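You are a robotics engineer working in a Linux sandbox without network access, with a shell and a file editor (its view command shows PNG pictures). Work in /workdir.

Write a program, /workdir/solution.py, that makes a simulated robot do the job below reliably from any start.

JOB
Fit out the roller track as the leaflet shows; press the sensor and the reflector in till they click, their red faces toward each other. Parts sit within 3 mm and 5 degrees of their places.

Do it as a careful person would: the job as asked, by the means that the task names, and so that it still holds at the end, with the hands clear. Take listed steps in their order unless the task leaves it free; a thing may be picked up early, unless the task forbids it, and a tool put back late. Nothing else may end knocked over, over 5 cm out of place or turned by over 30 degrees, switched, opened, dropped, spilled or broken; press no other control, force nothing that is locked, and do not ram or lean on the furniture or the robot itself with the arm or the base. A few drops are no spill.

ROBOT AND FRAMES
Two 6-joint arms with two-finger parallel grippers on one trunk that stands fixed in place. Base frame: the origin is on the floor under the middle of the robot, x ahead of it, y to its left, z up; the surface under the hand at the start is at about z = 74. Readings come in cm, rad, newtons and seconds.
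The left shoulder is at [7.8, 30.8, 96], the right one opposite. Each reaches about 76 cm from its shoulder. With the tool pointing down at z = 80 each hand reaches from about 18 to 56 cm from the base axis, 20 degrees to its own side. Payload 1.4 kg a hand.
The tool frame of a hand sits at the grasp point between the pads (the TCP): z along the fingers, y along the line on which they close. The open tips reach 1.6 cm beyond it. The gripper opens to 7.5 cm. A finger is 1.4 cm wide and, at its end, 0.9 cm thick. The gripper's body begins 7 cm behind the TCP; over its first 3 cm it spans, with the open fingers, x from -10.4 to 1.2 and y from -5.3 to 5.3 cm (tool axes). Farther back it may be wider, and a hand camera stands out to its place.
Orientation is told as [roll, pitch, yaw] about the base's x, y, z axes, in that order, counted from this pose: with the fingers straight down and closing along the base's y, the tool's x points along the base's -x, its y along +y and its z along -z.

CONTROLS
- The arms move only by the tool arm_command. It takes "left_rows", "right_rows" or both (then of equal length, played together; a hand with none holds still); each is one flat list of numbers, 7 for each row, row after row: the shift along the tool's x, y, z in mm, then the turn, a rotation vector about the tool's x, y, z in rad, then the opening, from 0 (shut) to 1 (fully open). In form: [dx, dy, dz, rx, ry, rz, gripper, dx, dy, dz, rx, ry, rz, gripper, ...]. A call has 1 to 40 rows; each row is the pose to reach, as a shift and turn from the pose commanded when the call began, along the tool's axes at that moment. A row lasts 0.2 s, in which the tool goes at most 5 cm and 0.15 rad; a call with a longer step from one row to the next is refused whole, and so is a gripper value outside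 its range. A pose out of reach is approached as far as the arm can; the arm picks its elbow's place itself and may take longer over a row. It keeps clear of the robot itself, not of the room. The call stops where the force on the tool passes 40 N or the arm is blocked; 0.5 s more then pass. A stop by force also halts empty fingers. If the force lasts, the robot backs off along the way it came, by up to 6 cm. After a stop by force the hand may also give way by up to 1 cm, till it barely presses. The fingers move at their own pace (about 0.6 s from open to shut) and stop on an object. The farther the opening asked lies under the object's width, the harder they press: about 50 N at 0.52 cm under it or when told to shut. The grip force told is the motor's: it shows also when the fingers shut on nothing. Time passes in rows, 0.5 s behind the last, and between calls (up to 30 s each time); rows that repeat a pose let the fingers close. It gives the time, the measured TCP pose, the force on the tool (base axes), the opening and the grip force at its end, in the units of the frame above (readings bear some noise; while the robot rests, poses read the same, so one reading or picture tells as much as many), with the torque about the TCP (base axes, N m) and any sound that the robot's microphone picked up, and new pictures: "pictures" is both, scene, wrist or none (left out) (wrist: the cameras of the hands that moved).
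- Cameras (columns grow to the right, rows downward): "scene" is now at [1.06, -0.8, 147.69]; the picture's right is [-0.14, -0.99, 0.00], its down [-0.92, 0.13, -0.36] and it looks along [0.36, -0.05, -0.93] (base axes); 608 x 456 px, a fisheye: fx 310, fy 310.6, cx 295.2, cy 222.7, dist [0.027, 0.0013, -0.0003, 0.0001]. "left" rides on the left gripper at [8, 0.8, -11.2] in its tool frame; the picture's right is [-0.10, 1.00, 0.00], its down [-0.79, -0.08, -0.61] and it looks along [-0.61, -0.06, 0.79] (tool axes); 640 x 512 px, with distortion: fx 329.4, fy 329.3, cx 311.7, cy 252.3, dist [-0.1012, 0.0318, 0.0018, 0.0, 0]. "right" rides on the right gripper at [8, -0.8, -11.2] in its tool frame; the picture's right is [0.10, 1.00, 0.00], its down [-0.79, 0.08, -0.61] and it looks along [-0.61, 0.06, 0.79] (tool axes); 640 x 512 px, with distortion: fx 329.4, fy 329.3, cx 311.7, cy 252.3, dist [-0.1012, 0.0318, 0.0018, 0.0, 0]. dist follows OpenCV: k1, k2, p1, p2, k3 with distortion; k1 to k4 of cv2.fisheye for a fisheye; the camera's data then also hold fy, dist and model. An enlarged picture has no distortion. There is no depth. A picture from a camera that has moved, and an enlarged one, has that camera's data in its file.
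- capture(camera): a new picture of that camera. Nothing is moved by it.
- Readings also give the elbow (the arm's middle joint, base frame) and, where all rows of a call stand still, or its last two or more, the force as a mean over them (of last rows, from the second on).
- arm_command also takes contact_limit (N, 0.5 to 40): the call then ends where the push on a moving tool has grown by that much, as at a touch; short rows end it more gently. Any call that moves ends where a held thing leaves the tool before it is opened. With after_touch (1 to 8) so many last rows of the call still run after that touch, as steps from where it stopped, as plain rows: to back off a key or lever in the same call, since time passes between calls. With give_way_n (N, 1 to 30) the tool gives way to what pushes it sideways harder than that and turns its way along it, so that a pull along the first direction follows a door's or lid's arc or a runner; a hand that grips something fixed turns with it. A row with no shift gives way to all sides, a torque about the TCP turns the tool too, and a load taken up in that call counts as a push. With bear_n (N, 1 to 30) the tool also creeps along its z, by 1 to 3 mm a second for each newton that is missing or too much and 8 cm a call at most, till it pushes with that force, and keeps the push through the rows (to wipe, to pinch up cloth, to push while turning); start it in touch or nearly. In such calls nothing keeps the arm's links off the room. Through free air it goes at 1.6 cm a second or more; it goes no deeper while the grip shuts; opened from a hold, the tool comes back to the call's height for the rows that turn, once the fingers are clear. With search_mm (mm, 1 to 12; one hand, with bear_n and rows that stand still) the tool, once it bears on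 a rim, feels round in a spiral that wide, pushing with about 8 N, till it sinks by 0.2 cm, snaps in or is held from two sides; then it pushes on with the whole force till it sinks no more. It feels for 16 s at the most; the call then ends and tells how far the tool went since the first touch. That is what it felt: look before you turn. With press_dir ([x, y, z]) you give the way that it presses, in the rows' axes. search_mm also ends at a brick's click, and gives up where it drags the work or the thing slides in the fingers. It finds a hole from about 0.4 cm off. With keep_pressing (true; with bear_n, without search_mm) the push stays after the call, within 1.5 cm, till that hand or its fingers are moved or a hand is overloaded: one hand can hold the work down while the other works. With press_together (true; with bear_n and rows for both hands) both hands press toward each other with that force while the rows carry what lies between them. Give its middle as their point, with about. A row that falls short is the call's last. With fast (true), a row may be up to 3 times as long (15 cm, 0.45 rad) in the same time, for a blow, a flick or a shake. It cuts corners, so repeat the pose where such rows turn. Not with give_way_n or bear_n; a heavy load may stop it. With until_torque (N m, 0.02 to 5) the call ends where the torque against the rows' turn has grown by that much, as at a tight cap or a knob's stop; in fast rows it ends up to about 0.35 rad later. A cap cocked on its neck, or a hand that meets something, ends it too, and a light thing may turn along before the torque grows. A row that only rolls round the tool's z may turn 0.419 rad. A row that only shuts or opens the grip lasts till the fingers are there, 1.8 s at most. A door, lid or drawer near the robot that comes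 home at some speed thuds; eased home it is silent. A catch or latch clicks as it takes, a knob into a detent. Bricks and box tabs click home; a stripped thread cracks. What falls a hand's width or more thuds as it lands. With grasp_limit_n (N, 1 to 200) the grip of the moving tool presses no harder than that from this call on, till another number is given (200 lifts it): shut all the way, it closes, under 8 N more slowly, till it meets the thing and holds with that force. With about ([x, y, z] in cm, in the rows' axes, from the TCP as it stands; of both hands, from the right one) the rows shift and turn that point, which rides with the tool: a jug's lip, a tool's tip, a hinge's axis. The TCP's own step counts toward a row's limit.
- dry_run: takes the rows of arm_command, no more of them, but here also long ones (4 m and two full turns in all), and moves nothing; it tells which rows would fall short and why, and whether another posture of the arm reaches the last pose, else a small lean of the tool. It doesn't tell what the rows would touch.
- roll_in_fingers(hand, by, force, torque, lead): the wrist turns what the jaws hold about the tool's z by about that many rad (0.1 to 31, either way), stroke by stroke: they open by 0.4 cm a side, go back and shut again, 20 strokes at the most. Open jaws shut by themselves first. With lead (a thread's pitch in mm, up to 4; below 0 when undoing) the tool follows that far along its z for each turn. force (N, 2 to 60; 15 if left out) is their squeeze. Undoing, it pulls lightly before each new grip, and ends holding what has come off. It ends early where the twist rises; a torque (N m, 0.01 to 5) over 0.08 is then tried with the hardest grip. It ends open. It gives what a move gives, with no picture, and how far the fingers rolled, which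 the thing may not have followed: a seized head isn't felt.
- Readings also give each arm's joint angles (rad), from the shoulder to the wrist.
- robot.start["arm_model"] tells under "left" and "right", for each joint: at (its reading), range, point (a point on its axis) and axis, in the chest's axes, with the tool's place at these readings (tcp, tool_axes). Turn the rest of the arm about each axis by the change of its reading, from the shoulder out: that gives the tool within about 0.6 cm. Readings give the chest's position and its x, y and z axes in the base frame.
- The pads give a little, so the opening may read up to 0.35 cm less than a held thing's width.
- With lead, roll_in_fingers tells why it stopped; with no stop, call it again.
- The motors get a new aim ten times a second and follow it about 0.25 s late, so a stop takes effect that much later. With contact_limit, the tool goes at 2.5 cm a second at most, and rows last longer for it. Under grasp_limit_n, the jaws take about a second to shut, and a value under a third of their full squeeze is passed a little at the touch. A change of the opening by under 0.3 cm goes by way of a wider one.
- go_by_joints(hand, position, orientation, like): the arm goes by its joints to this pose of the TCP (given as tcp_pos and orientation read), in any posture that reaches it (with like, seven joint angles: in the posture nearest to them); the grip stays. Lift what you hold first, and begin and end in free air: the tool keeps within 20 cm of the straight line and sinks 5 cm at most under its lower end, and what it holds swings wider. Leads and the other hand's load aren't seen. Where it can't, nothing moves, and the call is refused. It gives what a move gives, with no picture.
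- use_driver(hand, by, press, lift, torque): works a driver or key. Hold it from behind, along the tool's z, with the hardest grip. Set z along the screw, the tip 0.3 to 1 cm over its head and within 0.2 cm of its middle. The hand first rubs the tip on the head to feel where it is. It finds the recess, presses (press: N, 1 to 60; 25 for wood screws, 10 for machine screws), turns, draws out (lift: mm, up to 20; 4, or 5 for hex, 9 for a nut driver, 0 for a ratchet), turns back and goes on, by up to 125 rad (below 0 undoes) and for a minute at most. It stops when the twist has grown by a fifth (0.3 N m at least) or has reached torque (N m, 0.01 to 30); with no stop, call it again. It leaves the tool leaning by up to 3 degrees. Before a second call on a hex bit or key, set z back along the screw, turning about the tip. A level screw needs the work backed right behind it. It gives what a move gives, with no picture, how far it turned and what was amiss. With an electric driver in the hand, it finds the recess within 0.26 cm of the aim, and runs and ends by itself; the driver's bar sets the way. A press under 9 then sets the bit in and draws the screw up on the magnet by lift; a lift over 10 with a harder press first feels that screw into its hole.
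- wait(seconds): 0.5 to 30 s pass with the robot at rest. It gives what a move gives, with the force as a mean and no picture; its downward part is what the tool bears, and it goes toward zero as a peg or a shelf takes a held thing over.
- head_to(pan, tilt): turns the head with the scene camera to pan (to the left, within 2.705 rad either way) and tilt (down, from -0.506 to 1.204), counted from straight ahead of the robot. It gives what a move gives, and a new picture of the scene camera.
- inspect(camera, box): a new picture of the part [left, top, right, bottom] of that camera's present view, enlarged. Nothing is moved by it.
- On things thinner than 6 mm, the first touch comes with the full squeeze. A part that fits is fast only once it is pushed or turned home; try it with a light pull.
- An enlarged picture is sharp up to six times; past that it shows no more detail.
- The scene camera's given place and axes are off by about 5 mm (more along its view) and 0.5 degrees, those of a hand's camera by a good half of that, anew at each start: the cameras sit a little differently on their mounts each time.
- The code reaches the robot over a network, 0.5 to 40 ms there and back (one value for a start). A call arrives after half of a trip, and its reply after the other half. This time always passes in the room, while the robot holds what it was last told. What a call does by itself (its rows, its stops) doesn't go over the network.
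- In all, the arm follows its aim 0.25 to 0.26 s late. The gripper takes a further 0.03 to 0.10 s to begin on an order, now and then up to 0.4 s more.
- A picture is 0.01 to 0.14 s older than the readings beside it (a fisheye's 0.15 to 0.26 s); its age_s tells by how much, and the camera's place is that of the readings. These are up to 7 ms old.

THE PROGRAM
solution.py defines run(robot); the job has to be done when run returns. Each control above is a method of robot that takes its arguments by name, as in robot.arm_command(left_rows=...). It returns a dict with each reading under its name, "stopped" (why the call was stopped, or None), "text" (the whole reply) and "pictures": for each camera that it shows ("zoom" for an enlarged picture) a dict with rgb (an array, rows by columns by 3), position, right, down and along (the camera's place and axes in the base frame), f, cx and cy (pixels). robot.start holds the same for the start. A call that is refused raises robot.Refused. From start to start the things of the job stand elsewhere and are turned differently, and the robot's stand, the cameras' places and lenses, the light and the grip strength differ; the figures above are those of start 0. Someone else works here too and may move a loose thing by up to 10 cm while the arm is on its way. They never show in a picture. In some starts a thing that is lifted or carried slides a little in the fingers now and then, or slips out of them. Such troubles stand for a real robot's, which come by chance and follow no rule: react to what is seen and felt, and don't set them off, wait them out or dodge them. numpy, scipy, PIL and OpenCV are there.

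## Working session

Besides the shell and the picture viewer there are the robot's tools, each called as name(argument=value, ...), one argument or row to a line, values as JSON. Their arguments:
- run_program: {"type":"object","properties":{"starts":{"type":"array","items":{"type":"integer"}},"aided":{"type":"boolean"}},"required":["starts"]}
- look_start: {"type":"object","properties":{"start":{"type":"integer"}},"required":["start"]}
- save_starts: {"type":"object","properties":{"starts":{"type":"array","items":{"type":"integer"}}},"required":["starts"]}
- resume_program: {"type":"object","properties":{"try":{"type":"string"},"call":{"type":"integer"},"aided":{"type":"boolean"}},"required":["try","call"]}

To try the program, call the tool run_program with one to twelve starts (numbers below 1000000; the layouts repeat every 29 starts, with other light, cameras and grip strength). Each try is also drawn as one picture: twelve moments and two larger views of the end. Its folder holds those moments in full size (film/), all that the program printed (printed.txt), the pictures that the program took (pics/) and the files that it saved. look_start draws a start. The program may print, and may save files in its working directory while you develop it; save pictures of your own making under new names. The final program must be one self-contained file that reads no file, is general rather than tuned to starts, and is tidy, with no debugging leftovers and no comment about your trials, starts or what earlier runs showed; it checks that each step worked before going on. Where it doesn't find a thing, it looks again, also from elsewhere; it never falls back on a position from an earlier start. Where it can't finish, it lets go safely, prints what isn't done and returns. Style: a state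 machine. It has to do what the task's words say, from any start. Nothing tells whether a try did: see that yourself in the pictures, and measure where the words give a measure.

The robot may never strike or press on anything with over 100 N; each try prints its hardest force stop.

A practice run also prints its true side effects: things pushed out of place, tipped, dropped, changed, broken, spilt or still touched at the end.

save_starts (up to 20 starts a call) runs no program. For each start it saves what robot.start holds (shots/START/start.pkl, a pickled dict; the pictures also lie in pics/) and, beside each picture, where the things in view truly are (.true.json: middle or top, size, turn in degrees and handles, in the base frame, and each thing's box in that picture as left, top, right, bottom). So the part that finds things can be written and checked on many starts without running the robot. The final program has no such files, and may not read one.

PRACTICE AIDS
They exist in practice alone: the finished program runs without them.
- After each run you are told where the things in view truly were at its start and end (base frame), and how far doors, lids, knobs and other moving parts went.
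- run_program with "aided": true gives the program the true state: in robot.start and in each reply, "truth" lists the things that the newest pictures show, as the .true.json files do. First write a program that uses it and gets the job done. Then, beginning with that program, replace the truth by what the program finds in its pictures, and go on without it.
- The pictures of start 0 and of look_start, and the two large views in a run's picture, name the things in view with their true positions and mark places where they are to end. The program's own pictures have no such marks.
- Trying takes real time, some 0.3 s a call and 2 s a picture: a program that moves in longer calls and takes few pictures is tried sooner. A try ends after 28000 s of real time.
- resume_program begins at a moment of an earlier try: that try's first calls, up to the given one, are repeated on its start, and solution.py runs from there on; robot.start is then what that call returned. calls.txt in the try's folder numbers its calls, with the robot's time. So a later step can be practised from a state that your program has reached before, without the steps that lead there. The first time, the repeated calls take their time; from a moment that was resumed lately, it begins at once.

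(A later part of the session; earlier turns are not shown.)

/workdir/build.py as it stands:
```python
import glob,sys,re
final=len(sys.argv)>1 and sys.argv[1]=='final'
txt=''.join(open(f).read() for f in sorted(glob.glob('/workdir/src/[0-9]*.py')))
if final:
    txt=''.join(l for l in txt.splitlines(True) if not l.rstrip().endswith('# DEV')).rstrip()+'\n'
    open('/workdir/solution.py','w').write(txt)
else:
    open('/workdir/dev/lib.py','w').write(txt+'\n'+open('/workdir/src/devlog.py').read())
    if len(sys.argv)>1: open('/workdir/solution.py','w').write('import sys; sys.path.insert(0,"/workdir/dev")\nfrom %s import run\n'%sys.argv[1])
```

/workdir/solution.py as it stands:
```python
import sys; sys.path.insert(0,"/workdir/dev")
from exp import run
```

```bash
cd /workdir; cat src/70_job.py
```

```text
# ----------------------------------------------------------------------------------- the job

HEAD_POSES = [(0.0, 1.0), (0.15, 0.9), (-0.15, 1.1)]
LOOKOUTS = [(8.5, 9), (8.5, -8), (10, -43), (-2.5, 8), (-2.5, -8), (-7, -28), (18, -28), (-7, 30), (18, 32), (5, 46), (-11, 0)]
PROBES = [0.0, 0.0, 0.15, -0.15, 0.0, 0.3, -0.3]
ALONG_PADS = np.array([1, 0, 1, 0, 1, 0])


class GiveUp(Exception):
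    """The job cannot be finished."""


class Job:
    """The state machine. Every state is a method that returns the next state."""

    def __init__(self, robot):
        self.robot, self.head = robot, Head(robot)
        self.arms = [Arm(robot, side) for side in ("left", "right")]
        self.bench = self.planner = self.move = None
        self.hints, self.ghosts, self.fallen, self.verified = [], [], set(), set()
        self.setbacks, self.attempts = collections.Counter(), collections.Counter()

    def setback(self, what, most):
        """Count a thing that went wrong, and give up if it keeps happening."""
        self.setbacks[what] += 1
        if self.setbacks[what] > most:
            raise GiveUp(what)
        print(f"Setback: {what}.")
        LOG.text("SETBACK", what)  # DEV

    def allow(self, what, most):
        """Tells whether a precaution may be taken once more."""
        self.setbacks[what] += 1
        LOG.text("PRECAUTION", what)  # DEV
        return self.setbacks[what] <= most

    # ---- moving

    def carried(self, arm):
        return [] if arm.held is None else [self.move.part]

    def route(self, arm, joints):
        """Move an arm through free air to a posture. Tells whether it got there."""
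        carried = self.carried(arm)
        load = place(arm.held, carried[0].kind.cloud[::3]) if carried else np.zeros((0, 3))
        legs = plan_route(arm, joints, self.bench.relief(*carried), load)
        return legs is not None and all(arm.play(arm.path(leg, 0.7 if carried else 1.0)) for leg in legs)

    def park(self, arm):
        """Fold an arm away. Tells whether it is out of the way."""
        return np.abs(arm.joints - arm.PARKED).max() < 0.2 or self.route(arm, arm.PARKED) or self.route(arm, arm.PARKED)

    def travel(self, arm, tool):
        """Bring a hand to a pose, with the other arm out of the way. Tells whether it got there."""
        if not all(self.park(other) for other in self.arms if other is not arm):
            raise GiveUp("an arm cannot get out of the other's way")
        arm.trim = np.eye(4)
        joints, room = arm.solve(tool)
        return room > 0 and self.route(arm, joints)

    def turn_back(self):
        """The held part is to go back to where it lay, to be gripped in another way."""
        move = self.move
        self.planner.failed += [move.over_source(0)] * 3
        move.target, move.seat, move.entry, move.release_gap = move.source, None, 0.0, move.gap

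    def tool_at_target(self):
        """The tool's pose that brings the held part to its target. A roller need not be spun for it.

        Later attempts probe what the camera judges worst: a guide's heading, and how other parts sit along the pads.
        """
        move, arm, frame = self.move, self.move.arm, self.move.target
        probe = PROBES[self.attempts[move.part] % len(PROBES)]
        if move.part.kind is GUIDE:
            return frame @ pose(GUIDE_HOLES[0], turn(Z * probe / 12)) @ pose(-GUIDE_HOLES[0]) @ inverse(arm.held)
        if move.part.kind.rolls:
            here = arm.tool @ arm.held
            frame = pose(frame[:3, 3], Rotation.align_vectors([frame[:3, 0]], [here[:3, 0]])[0].as_matrix() @ here[:3, :3])
        return pose(probe * np.cross(Z, arm.tool[:3, 1])) @ frame @ inverse(arm.held)

    # ---- seeing

    def look(self, arm, touching=False):
        """A view from the hand. The arm finds its own place from the fixtures in it, or else from the seated parts."""
        carried, doubt = self.carried(arm), levered(1.5 * arm.doubt(), -arm.tool[:3, 3])
        for landmarks in (FIXTURES, self.bench.landmarks()):
            view = arm.look()
            if not arm.sightings:
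                arm.find_mount(view)
            load = [(arm.tool @ arm.held, part.kind.shape.solids) for part in carried]
            view.block([arm.hand(), self.bench.shoulders] + load + self.bench.things(*carried))
            found = fit_widely(view, landmarks, np.eye(4), doubt, *((4000, 5) if len(arm.sightings) < 4 else (600, 2)))
            LOG.fit("locate", view, landmarks, found)  # DEV
            view.anchored = found.edges > 0.42 and found.share > 0.04
            if view.anchored or found.share < 0.01:
                break
        if view.anchored:
            tool = inverse(found.pose) @ arm.tool
            if not touching:
                arm.learn(tool, levered(found.covariance, tool[:3, 3]))
            arm.anchor(tool)
            view.camera = arm.tool @ arm.mount
        return view

    def look_at(self, point, *details):
        """The arm that has gone to look at a point and its view, or twice None."""
        arm, tool = self.planner.viewpoint(point, *details)
        if arm:
            arm.opening = FULL_OPENING
        return (arm, self.look(arm)) if arm and self.travel(arm, tool) else (None, None)

    def measure(self, arm, view, part, seat=None, tries=2400):
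        """Fit a part where it is believed to lie, or in a seat. The pale rails must not pass for the reflector."""
        view.block([arm.hand()] + self.bench.blockers(part))
        if part.kind is REFLECTOR and seat is None and view.anchored:
            self.bench.explain(view)
        beliefs = [(seat, spread(0.08, 0.5))] if seat is not None else []
        beliefs += self.bench.beliefs(part, view.eye)
        extra = 0 if view.anchored else levered(arm.doubt(), part.pose[:3, 3] - arm.tool[:3, 3])
        found = fit_part(view, part.kind, [(frame, doubt + extra) for frame, doubt in beliefs], tries)
        LOG.fit("part " + part.kind.name, view, part.kind.shape, found)  # DEV
        return found

    def second_look(self, part, seat=None):
        """A view of a part from another side and its fit in it, if an arm gets there. Seen edge-on, the stop tells little."""
        arm, view = self.look_at(part.middle, part, part.pose[:3, 1] * (part.kind is STOP))
        return arm and (view, self.measure(arm, view, part, seat))

    def measure_held(self, touching=False):
        """See how the part sits in the hand, and the hand over the track. Tells whether both showed."""
        move, arm, kind = self.move, self.move.arm, self.move.part.kind
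        view = self.look(arm, touching).block([arm.hand()] + self.bench.blockers(move.part))
        firm, slid = spread([0.25, 0.06, 0.2], [0.8, 1.5, 0.8], arm.tool[:3, :3]), spread([0.7, 0.1, 0.5], [2, 11, 2], arm.tool[:3, :3])
        beliefs = [(arm.tool @ held, levered(doubt, arm.tool[:3, :3] @ held[:3, 3])) for held, doubt in ((move.gripped, firm), (arm.held, slid))]
        found = fit_part(view, kind, beliefs, 3600, held=True)
        LOG.fit("held " + kind.name, view, kind.shape, found)  # DEV
        if found.merit > SURE:
            arm.held = inverse(arm.tool) @ found.pose
            if kind.offset(found.pose, kind.settled(beliefs[0][0])) > 0.5:
                move.gripped = arm.held
        return found.merit > SURE and (view.anchored or move.seat is None)

    def take_in(self, view):
        """Add the missing parts that a view shows. What only may be one is noted for a closer look."""
        for thorough in (False, True):
            self.bench.explain(view)
            kinds = [kind for kind in KINDS if self.bench.missing(kind) and not (thorough and kind in self.fallen)]
            found = [part for kind in kinds for part in self.bench.find(view, kind, thorough or kind in self.fallen)]
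            for part in found:
                part.merit *= 0.7 ** sum(ghost.kind is part.kind and part.kind.offset(part.pose, ghost.pose) < 0.8 for ghost in self.ghosts)
            for part in distinct(found, 0.16):
                if self.bench.missing(part.kind) and not any(part.overlaps(other) for other in self.bench.parts):
                    doubts = (thorough or part.toppled or part.kind in self.fallen) + 2 * any(part.covers(other, view.eye) for other in self.bench.loose())
                    if part.merit > SURE * 1.25**doubts:
                        self.bench.parts.append(part)
                    else:
                        self.hints.append(part.middle)
        LOG.parts("survey", view, self.bench.parts)  # DEV

    def lose(self, part, what, most):
        """Forget a part that is not where it should be, and go to find it."""
        self.bench.parts.remove(part)
        self.hints = [part.middle]
        self.fallen.add(part.kind)
        self.setback(f"the {part.kind.name} {what}", most)
        return self.survey

    def disbelieve(self, part):
        """Nothing is where the part was seen, so what showed there counts for less from now on."""
        self.ghosts.append(part)
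        return self.lose(part, "is not where it was seen", 6)

    # ---- states: getting to know the bench

    def find_track(self):
        for arm in self.arms:
            arm.play(arm.path([arm.aim, arm.PARKED]))
        for pan, tilt in HEAD_POSES:
            self.head.base = np.eye(4)
            track = self.head.find_track(self.head.point(pan, tilt))
            leaflet = None if track is None else self.head.find_leaflet()
            if leaflet is not None:
                self.bench = Bench(leaflet, inverse(track))
                self.planner = Planner(self.bench, self.arms)
                for arm in self.arms:
                    arm.base = inverse(track)
                return self.survey
        raise GiveUp("the track and its leaflet were not found")

    def survey(self):
        """Find the loose parts with the head's camera."""
        for arm in self.arms:
            self.park(arm)
        self.hints += [part.middle for part in self.bench.loose()]
        self.bench.parts[:] = [part for part in self.bench.parts if part.seat is not None]
        self.head.point(*HEAD_POSES[0])
        self.take_in(self.head.overview(self.bench.things()).block(self.bench.blockers()))
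        return self.calibrate

    def calibrate(self):
        for arm in self.arms:
            toward = np.clip(arm.shoulder[1], -20, 20) / 20
            for x, y, z, yaw, pitch in ((-2, 12, 18, 0, 8), (-1, -6, 15, 45, 20), (0, 22, 15, -50, 0), (-3, 4, 14, -70, 12), (-4, 0, 20, 0, 15)):
                if len(arm.sightings) < 4:
                    at = np.array([x, y * toward, z])
                    heading = np.arctan2(*(at - arm.shoulder)[1::-1])
                    axes = turn(Z * heading) @ turn(-Y * pitch * DEG) @ turn(Z * yaw * toward * DEG) @ TOOL_DOWN
                    if self.travel(arm, pose(at, axes)):
                        view = self.look(arm)
                        arm.tint = view.measure_tint(arm.tint) if view.anchored and not yaw else arm.tint
            if len(arm.sightings) < 2:
                raise GiveUp(f"the {arm.side} hand's camera does not find the track")
        return self.look_around

    def look_around(self):
        """Look with the hands' cameras for the parts that the head did not see."""
        lookouts, seen = [np.array([x, y, 1.5]) for x, y in LOOKOUTS], []
        while any(map(self.bench.missing, KINDS)) and lookouts and len(seen) < 18:
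            point = self.hints.pop(0) if self.hints else lookouts.pop(0)
            if not any(np.linalg.norm(point - other) < 2.5 for other in seen + [part.middle for part in self.bench.loose()]):
                seen.append(point)
                arm, view = self.look_at(point)
                if arm:
                    self.take_in(view.block([arm.hand()] + self.bench.blockers()))
        self.hints = []
        return self.choose

    def tell_face(self):
        """Find out which side of the reflector is the red one."""
        part = self.bench.loose(REFLECTOR)[0]
        if not self.allow("look at the reflector", 8):
            raise GiveUp("the reflector's red face does not show")
        if self.setbacks["look at the reflector"] == 4 and (move := self.planner.aside(part)):
            self.move = move
            return self.approach
        arm, view = self.look_at(part.middle + 0.4 * part.pose[:3, 2], part, part.pose[:3, 0])
        if arm:
            found = self.measure(arm, view, part)
            if found.merit < SURE / 2:
                return self.lose(part, "is not where it was seen", 4)
            part.pose = part.kind.settled(found.pose)
            part.tell_face(view)
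        return self.choose

    # ---- states: moving one part

    def choose(self):
        kind = next((kind for kind in KINDS if self.bench.open_places(kind)), None)
        kind = next((kind for kind in KINDS if self.bench.open_places(kind) and kind not in LOG.skip), None)  # DEV
        if kind in (GUIDE, STOP, None) and kind not in self.verified:
            self.verified.add(kind)
            return self.verify
        if kind is None:
            return self.finish
        if not self.bench.loose(kind):
            self.setback(f"a {kind.name} is missing", 1)
            return self.survey
        self.move = self.planner.next_move(kind)
        if self.move is None:
            self.setback(f"no {kind.name} can be gripped", 1)
            return self.survey
        if self.move.seat is not None and not self.move.part.face_known:
            return self.tell_face
        if not self.allow("moves", 45):
            raise GiveUp("too many moves were needed")
        LOG.move(self.move)  # DEV
        return self.approach

    def approach(self):
        """Hover over the part and see whether it and its neighbours lie as they did."""
        move, arm, part = self.move, self.move.arm, self.move.part
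        arm.opening = move.width + 2 * move.gap
        if not any(self.travel(arm, move.over_source(height)) for height in (7, 5, 3.5)):
            self.planner.failed.append(move.over_source(0))
            self.setback(f"the hand does not get to the {part.kind.name}", 5)
            return self.choose
        view = self.look(arm)
        if not self.aim_at_part(view):
            return self.seek
        for other in self.bench.loose():
            if other is not part and np.linalg.norm(other.middle - part.middle) < 12 + other.kind.radius:
                found = self.measure(arm, view, other, tries=600)
                if found.merit > 1.3 * SURE and found.share > 0.7 and view.anchored:
                    other.pose = other.kind.settled(found.pose)
                elif found.merit < 0.1 and found.share > 0.8 and self.allow("survey for a neighbour", 3):
                    return self.survey
        tools = (part.pose @ move.turn @ move.grip)[None]
        cost, room = grip_costs(arm, tools, np.array([move.width]), self.bench.relief(part))
        if (np.isinf(cost[0]) or room[0] < min(move.gap, 0.5)) and self.allow(("new grip", part), 1):
            return self.choose
        if move.target is not None:
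            move.gap = room[0] or move.gap
        return self.grasp

    def aim_at_part(self, view):
        """Set the move's source by a view from close by. Tells whether the part is there."""
        move, part = self.move, self.move.part
        found = self.measure(move.arm, view, part)
        if found.merit < SURE * 0.7 ** self.setbacks["seek", part]:
            return False
        move.source = part.kind.settled(found.pose) @ move.turn
        if view.anchored or part.kind.offset(found.pose, part.pose) > 1:
            part.pose = part.kind.settled(found.pose)
            self.bench.rest(part, view.eye)
        return True

    def seek(self):
        """The part does not show from over it. See from another side whether it is there."""
        part = self.move.part
        _, found = self.allow(("seek", part), 2) and self.second_look(part) or (None, None)
        if found and found.merit > SURE:
            part.pose = part.kind.settled(found.pose)
            self.planner.failed.append(self.move.over_source(0))
            return self.choose
        return self.disbelieve(part)

    def grasp(self):
        move, arm, part = self.move, self.move.arm, self.move.part
        arm.opening = move.width + 2 * move.gap
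        arm.glide(move.over_source(3.0), 0.8)
        before = move.source
        if not self.aim_at_part(self.look(arm)):
            return self.seek
        if part.kind.offset(move.source, part.kind.settled(before)) > 0.8 and self.allow("look again", 6):
            return self.choose
        tool, empty = move.over_source(0), False
        arm.lower(move.over_source(1.2), 0.6, move.way)
        arm.lower(tool, 0.3, move.way)
        LOG.note("at grip", gap(tool, arm.tool))  # DEV
        if gap(tool, arm.tool)[2] > -0.3:
            arm.set_opening(0)
            if move.target is not None and abs(arm.reading("width") + 0.12 - move.width) < 0.35:
                planned = inverse(move.grip)
                arm.held = move.gripped = nudged(planned, gap(inverse(arm.tool) @ move.source, planned) * ALONG_PADS)
                part.seat = None
                return self.carry
            empty = arm.reading("width") < 0.2 and move.width > 1
            arm.set_opening(move.width + 2 * move.gap)
        arm.shift(np.r_[4.5 * move.way, 0, 0, 0])
        if move.target is None:
            return self.survey
        self.planner.failed.append(tool)
        if empty or part.kind.clicks:
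            return self.disbelieve(part)
        self.setback(f"the grip on the {part.kind.name} missed", 6)
        return self.choose

    def carry(self):
        move, arm = self.move, self.move.arm
        arm.glide(raised(arm.tool, 2.5), 0.4)
        while not any(self.travel(arm, raised(move.target @ inverse(arm.held), max(move.entry, 0.5) + height)) for height in (2.0, 1.2, 0.5)):
            self.setback(f"there is no way to carry the {move.part.kind.name}", 3)
            self.turn_back()
        return self.align

    def align(self):
        """Bring the part to just above where it goes in."""
        move, arm = self.move, self.move.arm
        for height, stride in ((0.9, 0.45), (0.1, 0.2)):
            if not self.measure_held():
                self.setback(f"the {move.part.kind.name} is hard to see in the hand", 8)
            over = raised(self.tool_at_target(), move.entry + height)
            LOG.note("align", gap(over, arm.tool))  # DEV
            if gap(over, arm.tool)[2] > -2 * stride:
                arm.glide(raised(over, 2.5 * stride), 0.3)
            arm.lower(over, stride)
        LOG.note("at entry", gap(over, arm.tool))  # DEV
        return self.insert if move.entry else self.set_down

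    def set_down(self):
        self.move.arm.lower(raised(self.tool_at_target(), -0.25), 0.2)
        return self.release

    def insert(self):
        """Lower the part. If it lands on the rim, rub it round there lightly.

        A guide's far hole is out of sight, so the guide is swivelled about its near pin.
        """
        move, arm, kind = self.move, self.move.arm, self.move.part.kind
        tool, arm.heard = self.tool_at_target(), ""
        for radius in (None, 0.35, 0.55):
            if radius and gap(tool, arm.tool)[2] < -0.3 and "snap" not in arm.heard:
                arm.rise(-arm.lag()[2] - 0.3, 0.3)
                arm.wiggle(radius)
            arm.lower(tool, 0.3)
            LOG.note("inserted", gap(tool, arm.tool))  # DEV
        if "snap" in arm.heard:
            return self.release
        arm.lower(raised(tool, -0.25), 0.3)
        if kind is GUIDE:
            arm.swivel(place(move.target, GUIDE_HOLES)[0], 4 * DEG)
        seen = self.measure_held(touching=True)
        LOG.note("seen", gap(move.target, arm.tool @ arm.held))  # DEV
        if kind.offset(arm.tool @ arm.held, move.target) < 0.6 * move.entry or (not seen and gap(tool, arm.tool)[2] > -0.3):
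            return self.press if kind.clicks and move.seat is not None else self.release
        return self.back_out

    def press(self):
        """Push harder step by step, till the part clicks."""
        arm = self.move.arm
        for stage in range(7):
            if "snap" in arm.heard:
                return self.release
            if stage == 4:
                arm.wiggle(0.15, turns=2)
            arm.rise(-0.6, 0.15)
        pressed = arm.tool
        arm.rise(-arm.lag()[2] + 1.4, 0.3)
        LOG.note("pulled", gap(arm.tool, pressed))  # DEV
        fast = "snap" in arm.heard or gap(arm.tool, pressed)[2] < 0.7
        return self.release if fast else self.back_out

    def back_out(self):
        move, arm = self.move, self.move.arm
        height = move.entry + 1.8 + gap(move.target, arm.tool @ arm.held)[2]
        arm.shift(np.r_[-arm.lag()[:2] * 0.7, height - arm.lag()[2], 0, 0, 0], 0.4)
        self.attempts[move.part] += 1
        self.setback(f"the {move.part.kind.name} did not go in", 24)
        if self.attempts[move.part] % len(PROBES):
            return self.align
        self.turn_back()
        return self.carry

    def release(self):
        move, arm, part = self.move, self.move.arm, self.move.part
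        arm.shift(-0.8 * arm.lag(), 0.3)
        part.pose, arm.held = part.kind.settled(move.target), None
        arm.set_opening(move.width + 2 * move.release_gap)
        arm.glide(raised(arm.tool, 5.5), 0.45)
        return self.check

    def check(self):
        """See whether the part has stayed where it was put."""
        move, arm, part = self.move, self.move.arm, self.move.part
        view = self.look(arm)
        expected = part.pose if move.entry else None
        found = self.measure(arm, view, part, expected)
        fast = part.kind.clicks and move.seat is not None
        if found.merit < SURE or (part.kind is STOP and not STOP.sits(found, part.pose, view)):
            view, found = self.second_look(part, expected) or (view, found)
        if found.merit < SURE and not fast:
            return self.lose(part, "is not where it was put", 4)
        LOG.note("placed", gap(part.pose, part.kind.settled(found.pose)))  # DEV
        if move.seat is not None and (fast or part.kind.sits(found, move.seat, view)):
            part.pose, part.seat, self.attempts[part] = move.seat, move.seat, 0
            return self.choose
        if view.anchored:
            part.pose = part.kind.settled(found.pose)
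        self.attempts[part] = 0 if move.seat is None else self.attempts[part] + 1
        if move.seat is not None:
            self.setback(f"the {part.kind.name} does not sit right", 6)
        return self.choose

    def recover(self):
        self.move.part.pose = pose(np.r_[self.move.arm.tool[:2, 3], 3.0])
        return self.lose(self.move.part, "slipped out of the fingers", 8)

    # ---- states: ending

    def verify(self):
        """With the hands clear, see that what has been fitted still sits in its place."""
        for arm in self.arms:
            self.park(arm)
        self.head.point(*HEAD_POSES[0])
        overview = self.head.overview(self.bench.things())
        for part in [part for part in self.bench.parts if part.seat is not None and not part.kind.clicks]:
            found = fit(overview.block(self.bench.blockers(part)), part.kind.shape, part.pose, spread(0.15, 1.5), (4, 3, 2, 2))
            LOG.fit("verify " + part.kind.name, overview, part.kind.shape, found)  # DEV
            if found.merit < 1.3 * SURE or not part.kind.sits(found, part.seat, overview):
                view, found = self.second_look(part, part.seat) or (overview, found)
                if not part.kind.sits(found, part.seat, view):
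                    self.verified.clear()
                    if found.merit < SURE:
                        return self.lose(part, "has left its place", 3)
                    part.pose, part.seat = part.kind.settled(found.pose), None
                    self.setback(f"the {part.kind.name} has left its place", 3)
        return self.choose

    def give_up(self):
        """Put a held part back where it was taken from."""
        for arm in self.arms:
            if arm.held is not None:
                tool, arm.trim = self.move.source @ inverse(arm.held), np.eye(4)
                if not self.travel(arm, raised(tool, 2.0)):
                    tool = raised(arm.tool, -arm.tool[2, 3])
                arm.lower(tool, 0.6)
                arm.held = None
                arm.set_opening(self.move.width + 2 * self.move.gap)
                arm.rise(5.0)
        return self.finish

    def finish(self):
        if self.bench:
            for arm in self.arms:
                self.park(arm)
        counts = [(len(self.bench.open_places(kind) if self.bench else kind.places), kind.name) for kind in KINDS]
        undone = ", ".join(f"{count} x {name}" for count, name in counts if count)
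        print(f"Not fitted: {undone}." if undone else "The roller track is fitted out.")

    def work(self, state):
        while state:
            LOG.state(self, state)  # DEV
            try:
                state = state()
            except Dropped:
                state = self.finish if state == self.give_up else self.recover
            except (GiveUp, self.robot.Refused) as reason:
                print(f"Giving up: {reason}.")
                LOG.text("GIVE UP", reason)  # DEV
                state = None if state == self.finish else self.finish if state == self.give_up else self.give_up


def run(robot):
    job = Job(robot)
    job.work(job.find_track)
```

```bash
cd /workdir; cat dev/exp.py; cat runs/040_start15/log.txt; ls runs/040_start15 runs/040_start15/pics | head -40
```

```text
import lib,traceback,glob
from lib import *
def run(robot):
    L=lib.LOG; robot=L.begin(robot); cv2.setNumThreads(1)
    try:
        job,name=load_job(glob.glob('/workdir/runs/038_start15/dbg/s0089_choose.pkl')[0],robot); L.calls=89
        for kind in (BRAKE,STEEL):
            part=max(job.bench.loose(kind),key=lambda p:p.middle[0])
            c,arm,tool,stroke=job.planner.drag(part); rel=inverse(part.pose)@tool
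            arm.opening=0
            print(job.travel(arm,raised(tool,3.)))
            v=job.look(arm); f=job.measure(arm,v,part); print(f.merit,v.anchored,part.middle,f.pose[:3,3])
            if f.merit>SURE: tool=kind.settled(f.pose)@rel
            arm.lower(raised(tool,1.0),.5); arm.lower(raised(tool,-.6),.25); print(gap(tool,arm.tool))
            job.look(arm,True)
            for k in range(4):
                arm.shift(np.r_[stroke/4,0,0,0],.3); v=job.look(arm,True); job.measure(arm,v,part)
            arm.rise(4.)
        job.survey()
    except Exception: L.w(traceback.format_exc()); print(traceback.format_exc()[-600:])
  c90 r n22  at[-44.66 -58.99 25.44] lag[-0.08 -0.05 0.14] w7.51 F[1 2 -1] 
  c91 l n24  at[21.44 27.92 8.46] lag[0.29 -0.16 -0.04] w0.03 F[-11 -0 3] 
  c92 l n4  at[23.49 27.91 7.08] lag[0.04 -0.15 -0.15] w0.03 F[-12 -1 2] 
  f001 locate e0.54 p1.00 s0.03 at[0.02 0.10 -0.01][0.1 -0.0 -0.2] sd[0.074 0.092 0.249]
  f002 locate e0.63 p1.00 s0.03 at[0.19 -0.04 0.12][-0.0 -0.0 -0.1] sd[0.071 0.082 0.248]
  f003 part brake roller e0.74 p0.91 s1.00 at[27.14 26.10 1.24][-0.4 0.1 149.8] sd[0.050 0.031 0.050]
  c95 l n6  at[23.57 27.73 6.57] lag[0.13 -0.14 -0.14] w0.03 F[-5 -1 2] 
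  c96 l n6  at[23.68 27.66 6.10] lag[0.14 -0.14 -0.18] w0.03 F[-1 0 1] 
  c97 l n6  at[23.87 27.81 5.76] lag[0.01 -0.31 -0.33] w0.03 F[1 1 1] 
  c98 l n6  at[23.90 27.53 5.32] lag[-0.08 -0.14 -0.39] w0.03 F[-9 -0 2] 
  c99 l n4  at[23.78 27.63 4.90] lag[-0.04 -0.19 -0.26] w0.03 F[-3 -1 1] 
  c100 l n6  at[23.76 27.54 4.81] lag[-0.02 -0.10 -0.42] w0.03 F[-3 -1 3] 
  c101 l n6  at[23.81 27.54 4.71] lag[-0.07 -0.05 -0.58] w0.03 F[1 -1 1] 
  c102 l n6  at[23.71 27.56 4.21] lag[0.01 -0.03 -0.32] w0.03 F[-4 -1 2] 
  c103 l n6  at[23.84 27.54 4.04] lag[-0.09 0.03 -0.40] w0.03 F[-10 -1 2] 
  c104 l n6  at[23.85 27.54 4.06] lag[-0.14 0.07 -0.67] w0.03 F[-2 -0 2] 
  c105 l n6  at[23.91 27.57 4.05] lag[-0.25 0.09 -0.92] w0.03 F[-3 0 2] 
  f004 locate e0.49 p1.00 s0.02 at[0.06 0.17 -0.05][0.0 -0.1 -0.3] sd[0.075 0.078 0.249]
  f005 locate e0.49 p1.00 s0.02 at[0.06 0.18 -0.05][0.0 -0.1 -0.3] sd[0.077 0.077 0.249]
  c108 l n6  at[22.55 27.66 4.13] lag[-0.63 -0.01 -1.00] w0.03 F[13 0 -4] 
  f006 locate e0.52 p1.00 s0.02 at[0.03 0.20 0.23][0.2 0.2 -0.2] sd[0.070 0.044 0.222]
  f007 locate e0.54 p1.00 s0.02 at[0.07 0.16 0.28][0.1 0.1 -0.1] sd[0.073 0.045 0.222]
  f008 part brake roller e0.73 p0.93 s0.94 at[26.94 26.32 1.38][-0.6 0.1 150.3] sd[0.065 0.038 0.044]
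  c111 l n6  at[20.06 27.38 2.53] lag[0.11 0.27 0.61] w0.03 F[4 -0 -2] 
  f009 locate e0.59 p1.00 s0.04 at[0.04 0.27 0.14][0.1 -0.1 -0.2] sd[0.092 0.049 0.177]
  f010 locate e0.59 p1.00 s0.03 at[0.05 0.26 0.13][0.1 -0.0 -0.2] sd[0.092 0.049 0.178]
  f011 part brake roller e0.73 p0.94 s0.85 at[27.05 26.36 1.32][-0.6 0.1 150.2] sd[0.102 0.046 0.046]
  c114 l n6  at[18.30 27.37 2.65] lag[0.12 0.27 0.49] w0.03 F[4 -0 -3] 
  f012 locate e0.62 p1.00 s0.04 at[-0.01 0.24 0.10][0.2 0.0 -0.2] sd[0.090 0.044 0.160]
  f013 part brake roller e0.69 p0.95 s1.00 at[26.94 26.18 1.12][-0.6 0.2 150.4] sd[0.088 0.039 0.038]
  c116 l n6  at[16.48 27.24 2.45] lag[0.11 0.21 0.51] w0.03 F[6 -1 -2] 
  f014 locate e0.61 p1.00 s0.06 at[0.03 -0.01 -0.01][0.1 0.1 0.1] sd[0.091 0.029 0.139]
  f015 part brake roller e0.69 p0.95 s1.00 at[27.00 26.18 1.13][-0.8 0.2 150.4] sd[0.102 0.040 0.039]
  c118 l n11  at[16.64 27.28 6.52] lag[-0.03 0.15 0.43] w0.03 F[4 0 -3] 
  c119 l n3  at[16.62 27.34 9.53] lag[0.06 0.27 0.61] w0.03 F[8 1 -4] 
  c120 l n27  at[22.56 39.04 11.52] lag[0.04 -0.10 -0.13] w0.03 F[-14 -2 2] 
  c121 l n4  at[22.57 39.04 7.21] lag[0.04 -0.10 -0.32] w0.03 F[-10 -1 3] 
  f016 locate e0.46 p1.00 s0.03 at[0.09 0.23 -0.25][0.2 -0.2 -0.2] sd[0.071 0.084 0.217]
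  f017 locate e0.47 p1.00 s0.03 at[0.11 0.19 -0.27][0.2 -0.2 -0.2] sd[0.073 0.091 0.218]
  f018 part steel roller e0.71 p0.90 s1.00 at[24.67 39.14 1.33][-0.2 -0.1 172.1] sd[0.052 0.030 0.065]
  c124 l n6  at[22.75 39.01 6.59] lag[0.02 -0.03 -0.20] w0.03 F[-4 -0 2] 
  c125 l n6  at[22.90 39.11 6.26] lag[-0.08 -0.05 -0.37] w0.03 F[-2 -0 1] 
  c126 l n6  at[22.82 38.95 5.62] lag[-0.04 0.11 -0.23] w0.03 F[-12 -1 4] 
  c127 l n6  at[22.73 39.11 5.13] lag[0.06 0.05 -0.24] w0.03 F[-3 -0 1] 
  c128 l n6  at[22.78 39.14 4.72] lag[0.07 0.02 -0.08] w0.03 F[-3 -0 1] 
  c129 l n6  at[22.99 38.93 4.86] lag[-0.11 0.22 -0.47] w0.03 F[8 1 -1] 
  c130 l n6  at[22.97 39.13 4.68] lag[-0.18 0.13 -0.54] w0.03 F[-1 -0 2] 
  c131 l n6  at[22.82 39.12 4.18] lag[-0.11 0.14 -0.29] w0.03 F[0 0 0] 
  c132 l n6  at[22.80 39.14 4.05] lag[-0.08 0.12 -0.41] w0.03 F[2 1 1] 
  c133 l n6  at[22.87 39.16 4.09] lag[-0.14 0.09 -0.70] w0.03 F[-1 -1 1] 
  c134 l n6  at[22.86 39.17 4.02] lag[-0.15 0.06 -0.89] w0.03 F[-4 -1 2] 
  f019 locate e0.42 p1.00 s0.02 at[0.16 0.15 -0.20][0.1 -0.1 -0.1] sd[0.109 0.109 0.267]
  f020 locate e0.43 p1.00 s0.02 at[0.15 0.14 -0.20][0.1 -0.1 -0.1] sd[0.107 0.105 0.266]
  c137 l n6  at[21.65 38.89 4.05] lag[-0.65 0.00 -0.91] w0.03 F[5 1 -1] 
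  f021 locate e0.52 p1.00 s0.03 at[0.15 0.01 0.12][-0.0 -0.0 0.0] sd[0.111 0.040 0.234]
  f022 locate e0.40 p1.00 s0.03 at[0.27 0.02 -0.21][0.0 -0.2 0.1] sd[0.111 0.041 0.239]
  f023 part steel roller e0.67 p0.87 s0.88 at[23.51 38.97 1.32][-0.3 -0.1 172.2] sd[0.059 0.033 0.059]
  c140 l n6  at[19.92 38.75 4.07] lag[-0.64 -0.19 -0.93] w0.03 F[10 0 -3] 
  f024 locate e0.62 p1.00 s0.04 at[0.10 0.12 0.23][-0.0 0.0 0.0] sd[0.111 0.036 0.201]
  f025 locate e0.53 p1.00 s0.04 at[0.13 0.06 0.17][-0.0 -0.1 0.0] sd[0.123 0.040 0.212]
  f026 part steel roller e0.28 p0.56 s0.87 at[23.56 38.35 0.76][10.5 -0.7 169.3] sd[0.152 0.065 0.119]
  c143 l n6  at[18.08 38.31 3.80] lag[-0.64 -0.14 -0.83] w0.03 F[-2 1 2] 
  f027 locate e0.62 p1.00 s0.04 at[-0.08 -0.05 -0.01][-0.0 0.1 -0.1] sd[0.121 0.037 0.205]
  f028 part steel roller e0.16 p0.39 s0.87 at[23.75 37.91 1.04][-0.1 0.0 169.4] sd[0.123 0.047 0.057]
  c145 l n6  at[16.38 38.16 3.88] lag[-0.64 -0.25 -0.86] w0.03 F[5 1 -0] 
  f029 locate e0.59 p1.00 s0.05 at[-0.03 0.00 0.07][-0.0 0.1 -0.0] sd[0.138 0.041 0.184]
  f030 part steel roller e0.16 p0.17 s0.83 at[24.74 37.59 1.08][0.1 -0.0 175.0] sd[0.140 0.089 0.056]
  c147 l n11  at[15.77 38.00 6.66] lag[-0.03 -0.09 0.36] w0.03 F[2 0 -1] 
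  c148 l n27  at[-45.81 52.72 25.26] lag[0.02 -0.16 0.13] w0.03 F[0 1 0] 
  f031 survey sid [1.2 -26.0 1.0] m0.84; sid [7.0 -30.7 0.9] m0.82; ste [-4.2 35.7 1.7] m0.76; ste [-5.9 24.2 1.7] m0.73; bra [26.7 26.1 1.1] m0.66; ste [1.9 22.8 1.7] m0.65; end [10.1 -38.5 5.0] m0.65; ste [-11.7 1.8 1.1] m0.60; ste [18.4 38.1 1.4] m0.55; ref [20.6 -44.3 2.9] m0.63; sen [-10.0 -45.2 2.6] m0.64
runs/040_start15:
calls.txt
dbg
film
film.png
log.txt
pics
printed.txt
solution.py

runs/040_start15/pics:
111_right.json
111_right.png
116_left.json
116_left.png
117_left.json
117_left.png
131_left.json
131_left.png
132_left.json
132_left.png
134_left.json
134_left.png
135_left.json
135_left.png
138_left.json
138_left.png
139_left.json
139_left.png
141_left.json
141_left.png
143_left.json
143_left.png
149_left.json
149_left.png
150_left.json
150_left.png
164_left.json
164_left.png
165_left.json
```

```bash
cd /workdir; cat src/40_arm.py
```

```text
# -------------------------------------------------------------------------------------- arms

FULL_OPENING = 7.5
JOINTS = [0, 1, 3, 4, 5, 6]


class Dropped(Exception):
    """The part has left the fingers."""


def subdivided(postures, count):
    return np.vstack([np.linspace(a, b, count, endpoint=False) for a, b in zip(postures, postures[1:])] + [postures[-1]])


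def resampled(postures, efforts, shares):
    """The postures at these shares of the way, given the effort of each step from one to the next."""
    marks = np.r_[0, np.cumsum(efforts + 1e-9)]
    return np.stack([np.interp(shares * marks[-1], marks, column) for column in postures.T], -1)


class Chain:
    """Forward and inverse kinematics of one arm in the base frame, for many postures at once."""

    def __init__(self, start, side):
        model = start["arm_model"][side]
        chest = pose(start["chest position"], Rotation.from_matrix(np.transpose(start["chest axes"])).as_matrix())
        self.zero, self.limits = np.array(model["at"])[JOINTS], np.array(model["range"])[JOINTS].T
        self.points = place(chest, np.array(model["point"])[JOINTS])
        self.axes = unit(np.array(model["axis"])[JOINTS] @ chest[:3, :3].T)
        self.tool = chest @ pose(model["tcp"], Rotation.from_matrix(np.transpose(model["tool_axes"])).as_matrix())

    def links(self, joints):
        """How each link lies, compared with the posture in which the model is given."""
        spins = turn(((joints - self.zero)[..., None] * self.axes).reshape(-1, 3)).reshape(joints.shape + (3, 3))
        steps = pose(self.points - (spins @ self.points[..., None])[..., 0], spins)
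        return list(itertools.accumulate(np.moveaxis(steps, -3, 0), np.matmul))

    def forward(self, joints):
        return self.links(joints)[-1] @ self.tool

    def jacobian(self, joints):
        links = np.array(self.links(joints))
        axes = (links[:, :3, :3] @ self.axes[..., None])[..., 0]
        levers = (links[-1] @ self.tool)[:3, 3] - place(links, self.points[:, None])[:, 0]
        return np.c_[np.cross(axes, levers), axes].T

    def backward(self, goals):
        """Joint angles for the goals, and for each whether it is reached."""
        joints, _ = self.estimate(goals)
        return self.estimate(goals @ inverse(self.forward(joints)) @ goals)

    def estimate(self, goals):
        """The closed solution: the arm lies in an upright plane, whose points are complex numbers here."""
        hub, normal, pitch_axis, roll_axis = self.points[0], self.axes[1], self.axes[4], self.axes[5]
        outward = np.cross(normal, Z)
        wrist = self.points[5] + roll_axis * (roll_axis @ (self.points[4] - self.points[5]))
        motion = goals @ inverse(self.tool)
        reach = place(motion, wrist[None])[..., 0, :] - hub
        swing = angle_about(Z, wrist - hub, reach)
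        back = turn(-np.multiply.outer(swing, Z))
        hand, plane = back @ motion[..., :3, :3], outward + 1j * Z
        tilt = angle_about(normal, np.cross(normal, roll_axis), np.cross(normal, hand @ roll_axis))
        shoulder, elbow, joint = (self.points[1:4] - hub) @ plane
        line = (back @ reach[..., None])[..., 0] @ plane - np.exp(-1j * tilt) * ((wrist - hub) @ plane - joint) - shoulder
        upper, fore = elbow - shoulder, joint - elbow
        cosine = (np.abs(line) ** 2 - abs(upper) ** 2 - abs(fore) ** 2) / (2 * abs(upper * fore))
        bend = np.arccos(np.clip(cosine, -1, 1)) - np.angle(upper / fore)
        lift = np.angle((upper + fore * np.exp(-1j * bend)) / line)
        hand = turn(-np.multiply.outer(tilt, normal)) @ hand
        lean = angle_about(pitch_axis, roll_axis, hand @ roll_axis)
        roll = angle_about(roll_axis, pitch_axis, turn(-np.multiply.outer(lean, pitch_axis)) @ hand @ pitch_axis)
        joints = self.zero + np.stack([swing * np.sign(self.axes[0, 2]), lift, bend, tilt - lift - bend, lean, roll], -1)
        return (joints + np.pi) % (2 * np.pi) - np.pi, np.abs(cosine) < 1


class Arm:
    """One arm with its gripper and camera, working in the world frame.

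    The joints' readings are off by some degrees. These offsets, and the base's place, are
    learnt from pictures of the track. `aim` is the posture commanded, `held` the pose of the
    gripped part in the tool frame.
    """

    ERROR_SPREAD = np.r_[np.array([1.0, 1.2, 1.5, 3.5, 2.0, 2.5]) * DEG, 0.7, 0.7, 0.3, np.full(3, 0.3 * DEG)]
    PLAY = spread(0.12, 0.3)
    PARKED = np.array([-1.6, 0.05, 1.7, 1.35, np.pi / 2, 0.0])

    def __init__(self, robot, side):
        self.robot, self.side, self.chain = robot, side, Chain(robot.start, side)
        self.take_readings(robot.start)
        self.aim, self.opening, self.heard = self.joints, FULL_OPENING, ""
        self.held = None
        self.mount = inverse(self.chain.forward(self.joints)) @ camera_pose(robot.start["pictures"][side])
        self.mount_spread = levered(spread(0.3, 0.25), -self.mount[:3, 3])
        self.base, self.trim, self.tint, self.sightings = np.eye(4), np.eye(4), (1, 1, 1), []
        self.errors, self.error_spread = np.zeros(12), np.diag(self.ERROR_SPREAD**2)

    def reading(self, name):
        return self.reply[f"{self.side}_{name}"]

    def take_readings(self, reply):
        """The joints' readings are rounded coarsely, so the angles are taken from the tool's pose."""
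        self.reply = reply
        tool = pose(self.reading("tcp_pos"), Rotation.from_euler("xyz", self.reading("orientation")).as_matrix() @ TOOL_DOWN)
        self.joints = self.chain.backward(tool)[0]

    @property
    def tool(self):
        return self.tool_at(self.joints)

    @property
    def shoulder(self):
        return place(self.base, self.chain.points)[0]

    def tool_at(self, joints):
        return self.trim @ nudged(self.base, self.errors[6:]) @ self.chain.forward(joints + self.errors[:6])

    def sensitivity(self, joints):
        """How the tool's pose changes with the twelve errors."""
        tool, jacobian = self.chain.forward(joints + self.errors[:6]), self.chain.jacobian(joints + self.errors[:6])
        carried = np.eye(6)
        carried[:3, 3:] = np.cross(np.eye(3), self.base[:3, :3] @ tool[:3, 3]).T
        return np.c_[np.kron(np.eye(2), self.base[:3, :3]) @ jacobian, carried]

    def doubt(self):
        """Covariance of the tool's present pose."""
        change = self.sensitivity(self.joints)
        return change @ self.error_spread @ change.T + self.PLAY

    def learn(self, tool, covariance):
        """Take in where the tool was seen to be at the present readings."""
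        self.trim = np.eye(4)
        self.sightings.append((self.joints, tool, np.linalg.inv(covariance + self.PLAY)))
        for _ in range(3):
            firmness, pull = np.diag(self.ERROR_SPREAD**-2), -self.errors / self.ERROR_SPREAD**2
            for joints, seen, weight in self.sightings:
                change, miss = self.sensitivity(joints), gap(seen, self.tool_at(joints))
                weight = weight / (1 + miss @ weight @ miss / 30)**0.5
                firmness, pull = firmness + change.T @ weight @ change, pull + change.T @ weight @ miss
            self.error_spread = np.linalg.inv(firmness)
            self.errors = self.errors + self.error_spread @ pull

    def anchor(self, tool):
        """Make the present readings stand for this pose."""
        self.trim = tool @ inverse(self.tool) @ self.trim

    def solve(self, tools):
        """Readings that put the tool at these poses, and how far (rad) they keep from any limit."""
        joints, reached = self.chain.backward(inverse(self.trim @ nudged(self.base, self.errors[6:])) @ tools)
        joints = joints - self.errors[:6]
        below, above = joints - self.chain.limits[0], self.chain.limits[1] - joints
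        below[..., 2], above[..., 2] = 0.7 * (below[..., 2] - 0.36), 0.4 * (above[..., 2] - 0.08)
        return joints, np.where(reached, np.minimum(below, above).min(-1), -1.0)

    def play(self, path):
        """Run through a list of postures, one a row. Tells whether the arm got through.

        A nearly straight elbow is moved more slowly, or the hand would stray from its readings.
        """
        path = np.vstack([self.aim, path])
        efforts = np.maximum(1, np.abs(np.diff(4.0 / np.maximum(path[:, 2], 0.3) ** 2)))
        path = resampled(path, efforts, span(0, efforts.sum(), 1)[1:] / efforts.sum())
        for first in range(0, len(path), 40):
            piece = path[first:first + 40]
            steps = inverse(self.chain.forward(self.aim)) @ self.chain.forward(piece)
            rows = np.c_[10 * steps[:, :3, 3], turn_vector(steps[:, :3, :3]), np.full(len(piece), self.opening / FULL_OPENING)]
            self.take_readings(self.robot.arm_command(**{f"{self.side}_rows": rows.ravel().tolist()}))
            LOG.call(self, piece, {})  # DEV
            self.heard += " ".join(re.findall("heard:.*", self.reply["text"]))
            halted = bool(self.reply["stopped"]) or "out of reach" in self.reply["text"]
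            self.aim = self.joints if halted else piece[-1]
            if self.held is not None and self.reading("width") < 0.25:
                self.held = None
                raise Dropped
            if halted:
                return False
        return True

    def path(self, postures, pace=1.0):
        """Rows through the postures, by the joints, easing in and out."""
        fine = subdivided(postures, 24)
        tools = self.chain.forward(fine)
        steps = gap(tools[1:], tools[:-1])
        efforts = np.max([np.linalg.norm(steps[:, :3], axis=1) / 4.2, np.linalg.norm(steps[:, 3:], axis=1) / 0.125,
                          np.abs(np.diff(fine, axis=0)).max(1) / 0.15], axis=0)
        rows = np.arange(int(efforts.sum() / pace) + 3)
        speeds = np.minimum(3, np.minimum(rows, rows[::-1]) + 1)
        return resampled(fine, efforts, np.cumsum(speeds) / speeds.sum())

    def aims(self, steps):
        """Postures that lie by these small steps (world axes) from the one commanded."""
        return self.solve(nudged(self.tool_at(self.aim), steps))[0]

    def shift(self, step, pace=0.6):
        """Move the command along a straight line, by at most `pace` a row."""
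        count = int(max(np.linalg.norm(step[:3]), 12 * np.linalg.norm(step[3:])) / pace) + 1
        return self.play(self.aims(np.outer(np.arange(1, count + 1) / count, step)))

    def glide(self, tool, pace=0.6):
        return self.shift(gap(tool, self.tool), pace)

    def rise(self, height, pace=0.4):
        return self.shift(np.r_[height * Z, 0, 0, 0], pace)

    def lag(self):
        """The step from where the tool is to where it is told to be."""
        return gap(self.tool_at(self.aim), self.tool)

    def lower(self, tool, stride=0.25, way=Z):
        """Go down to a pose by short steps, each of which also mends the sideways error.

        The joints stick and slip, so this is more exact than corrections at rest.
        Tells whether the tool got there or is held up.
        """
        for _ in range(30):
            miss = gap(tool, self.tool)
            ahead = -miss[:3] @ way
            if ahead < 0.12:
                return True
            step = 0.6 * miss
            step[:3] += way * (0.6 * ahead - min(ahead, stride))
            if self.lag()[:3] @ way < -0.75 or not self.shift(step, stride / 5):
                break
        return False

    def wiggle(self, radius, turns=5):
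        """Circle round in a widening spiral and back to the middle."""
        share = np.arange(1, 7 * turns + 5) / (7 * turns)
        angles, radii = 2 * np.pi * turns * share, radius * np.interp(share, [0, 1, share[-1]], [0.2, 1, 0])
        return self.play(self.aims(np.c_[radii * np.cos(angles), radii * np.sin(angles), np.zeros((len(share), 4))]))

    def swivel(self, point, angle):
        """Turn to and fro about an upright axis through a point, by up to this angle."""
        share = np.arange(1, 41) / 40
        turns = np.outer(angle * np.sin(6 * np.pi * share) * np.interp(share, [0, 0.4, 0.6, 1], [0.3, 1, 1, 0.1]), Z)
        return self.play(self.aims(np.c_[np.cross(turns, self.tool[:3, 3] - point), turns]))

    def set_opening(self, width):
        self.opening = float(np.clip(width, 0, FULL_OPENING))
        self.play([self.aim] * 4)

    def look(self):
        picture = self.robot.capture(camera=self.side)["pictures"][self.side]
        return View(picture, self.tool @ self.mount, self.tint)

    def hand(self):
        """The gripper, as something that blocks the sight."""
        return self.tool, finger_solids(self.reading("width")) + [PALM]

    def find_mount(self, view):
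        """Refine the camera's place on the gripper from the outline of the open fingers."""
        fingers = Shape(finger_solids(self.reading("width"), 3), step=0.15)
        view.camera = self.mount
        view.nearness = view.void.copy()
        view.nearness[int(view.centre[1] + 0.2 * view.f):] = 9
        found = fit_widely(view, fingers, np.eye(4), self.mount_spread)
        if found.edges > 0.3:
            self.mount = inverse(found.pose) @ self.mount
            self.mount_spread = found.covariance + spread(0.03, 0.05)
        LOG.fit("mount", view, fingers, found)  # DEV
        view.camera = self.tool @ self.mount
```

```bash
cd /workdir
cp -r src /tmp/src_ctx12a; python build.py go; cat solution.py | head -20; cat dev/lg.sh
```

```text
import sys; sys.path.insert(0,"/workdir/dev")
from go import run
#!/bin/bash
# lg.sh RUNDIRPREFIX : short summary of logs
for d in $(ls -d /workdir/runs/$1 2>/dev/null || ls -d /workdir/runs/$1*); do echo "### $(basename $d) $(grep '^==' $d/log.txt | tail -1)"; awk '
/MOVE/{m=$0; sub(/^ +MOVE /,"",m); shown=0; k=0; split(m,a," cost "); split(a[2],b," "); if (b[1]>8 || m~/ASIDE/) {print m; shown=1}}
/SETBACK|PRECAUTION|GIVE UP|left the tool|stopped|thud|Error|Traceback|File "/{ if(!shown){print m; shown=1} s=$0; sub(/<lib.*/,"",s); print "     L" NR ":" substr(s,1,170)}
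' $d/log.txt; done
```

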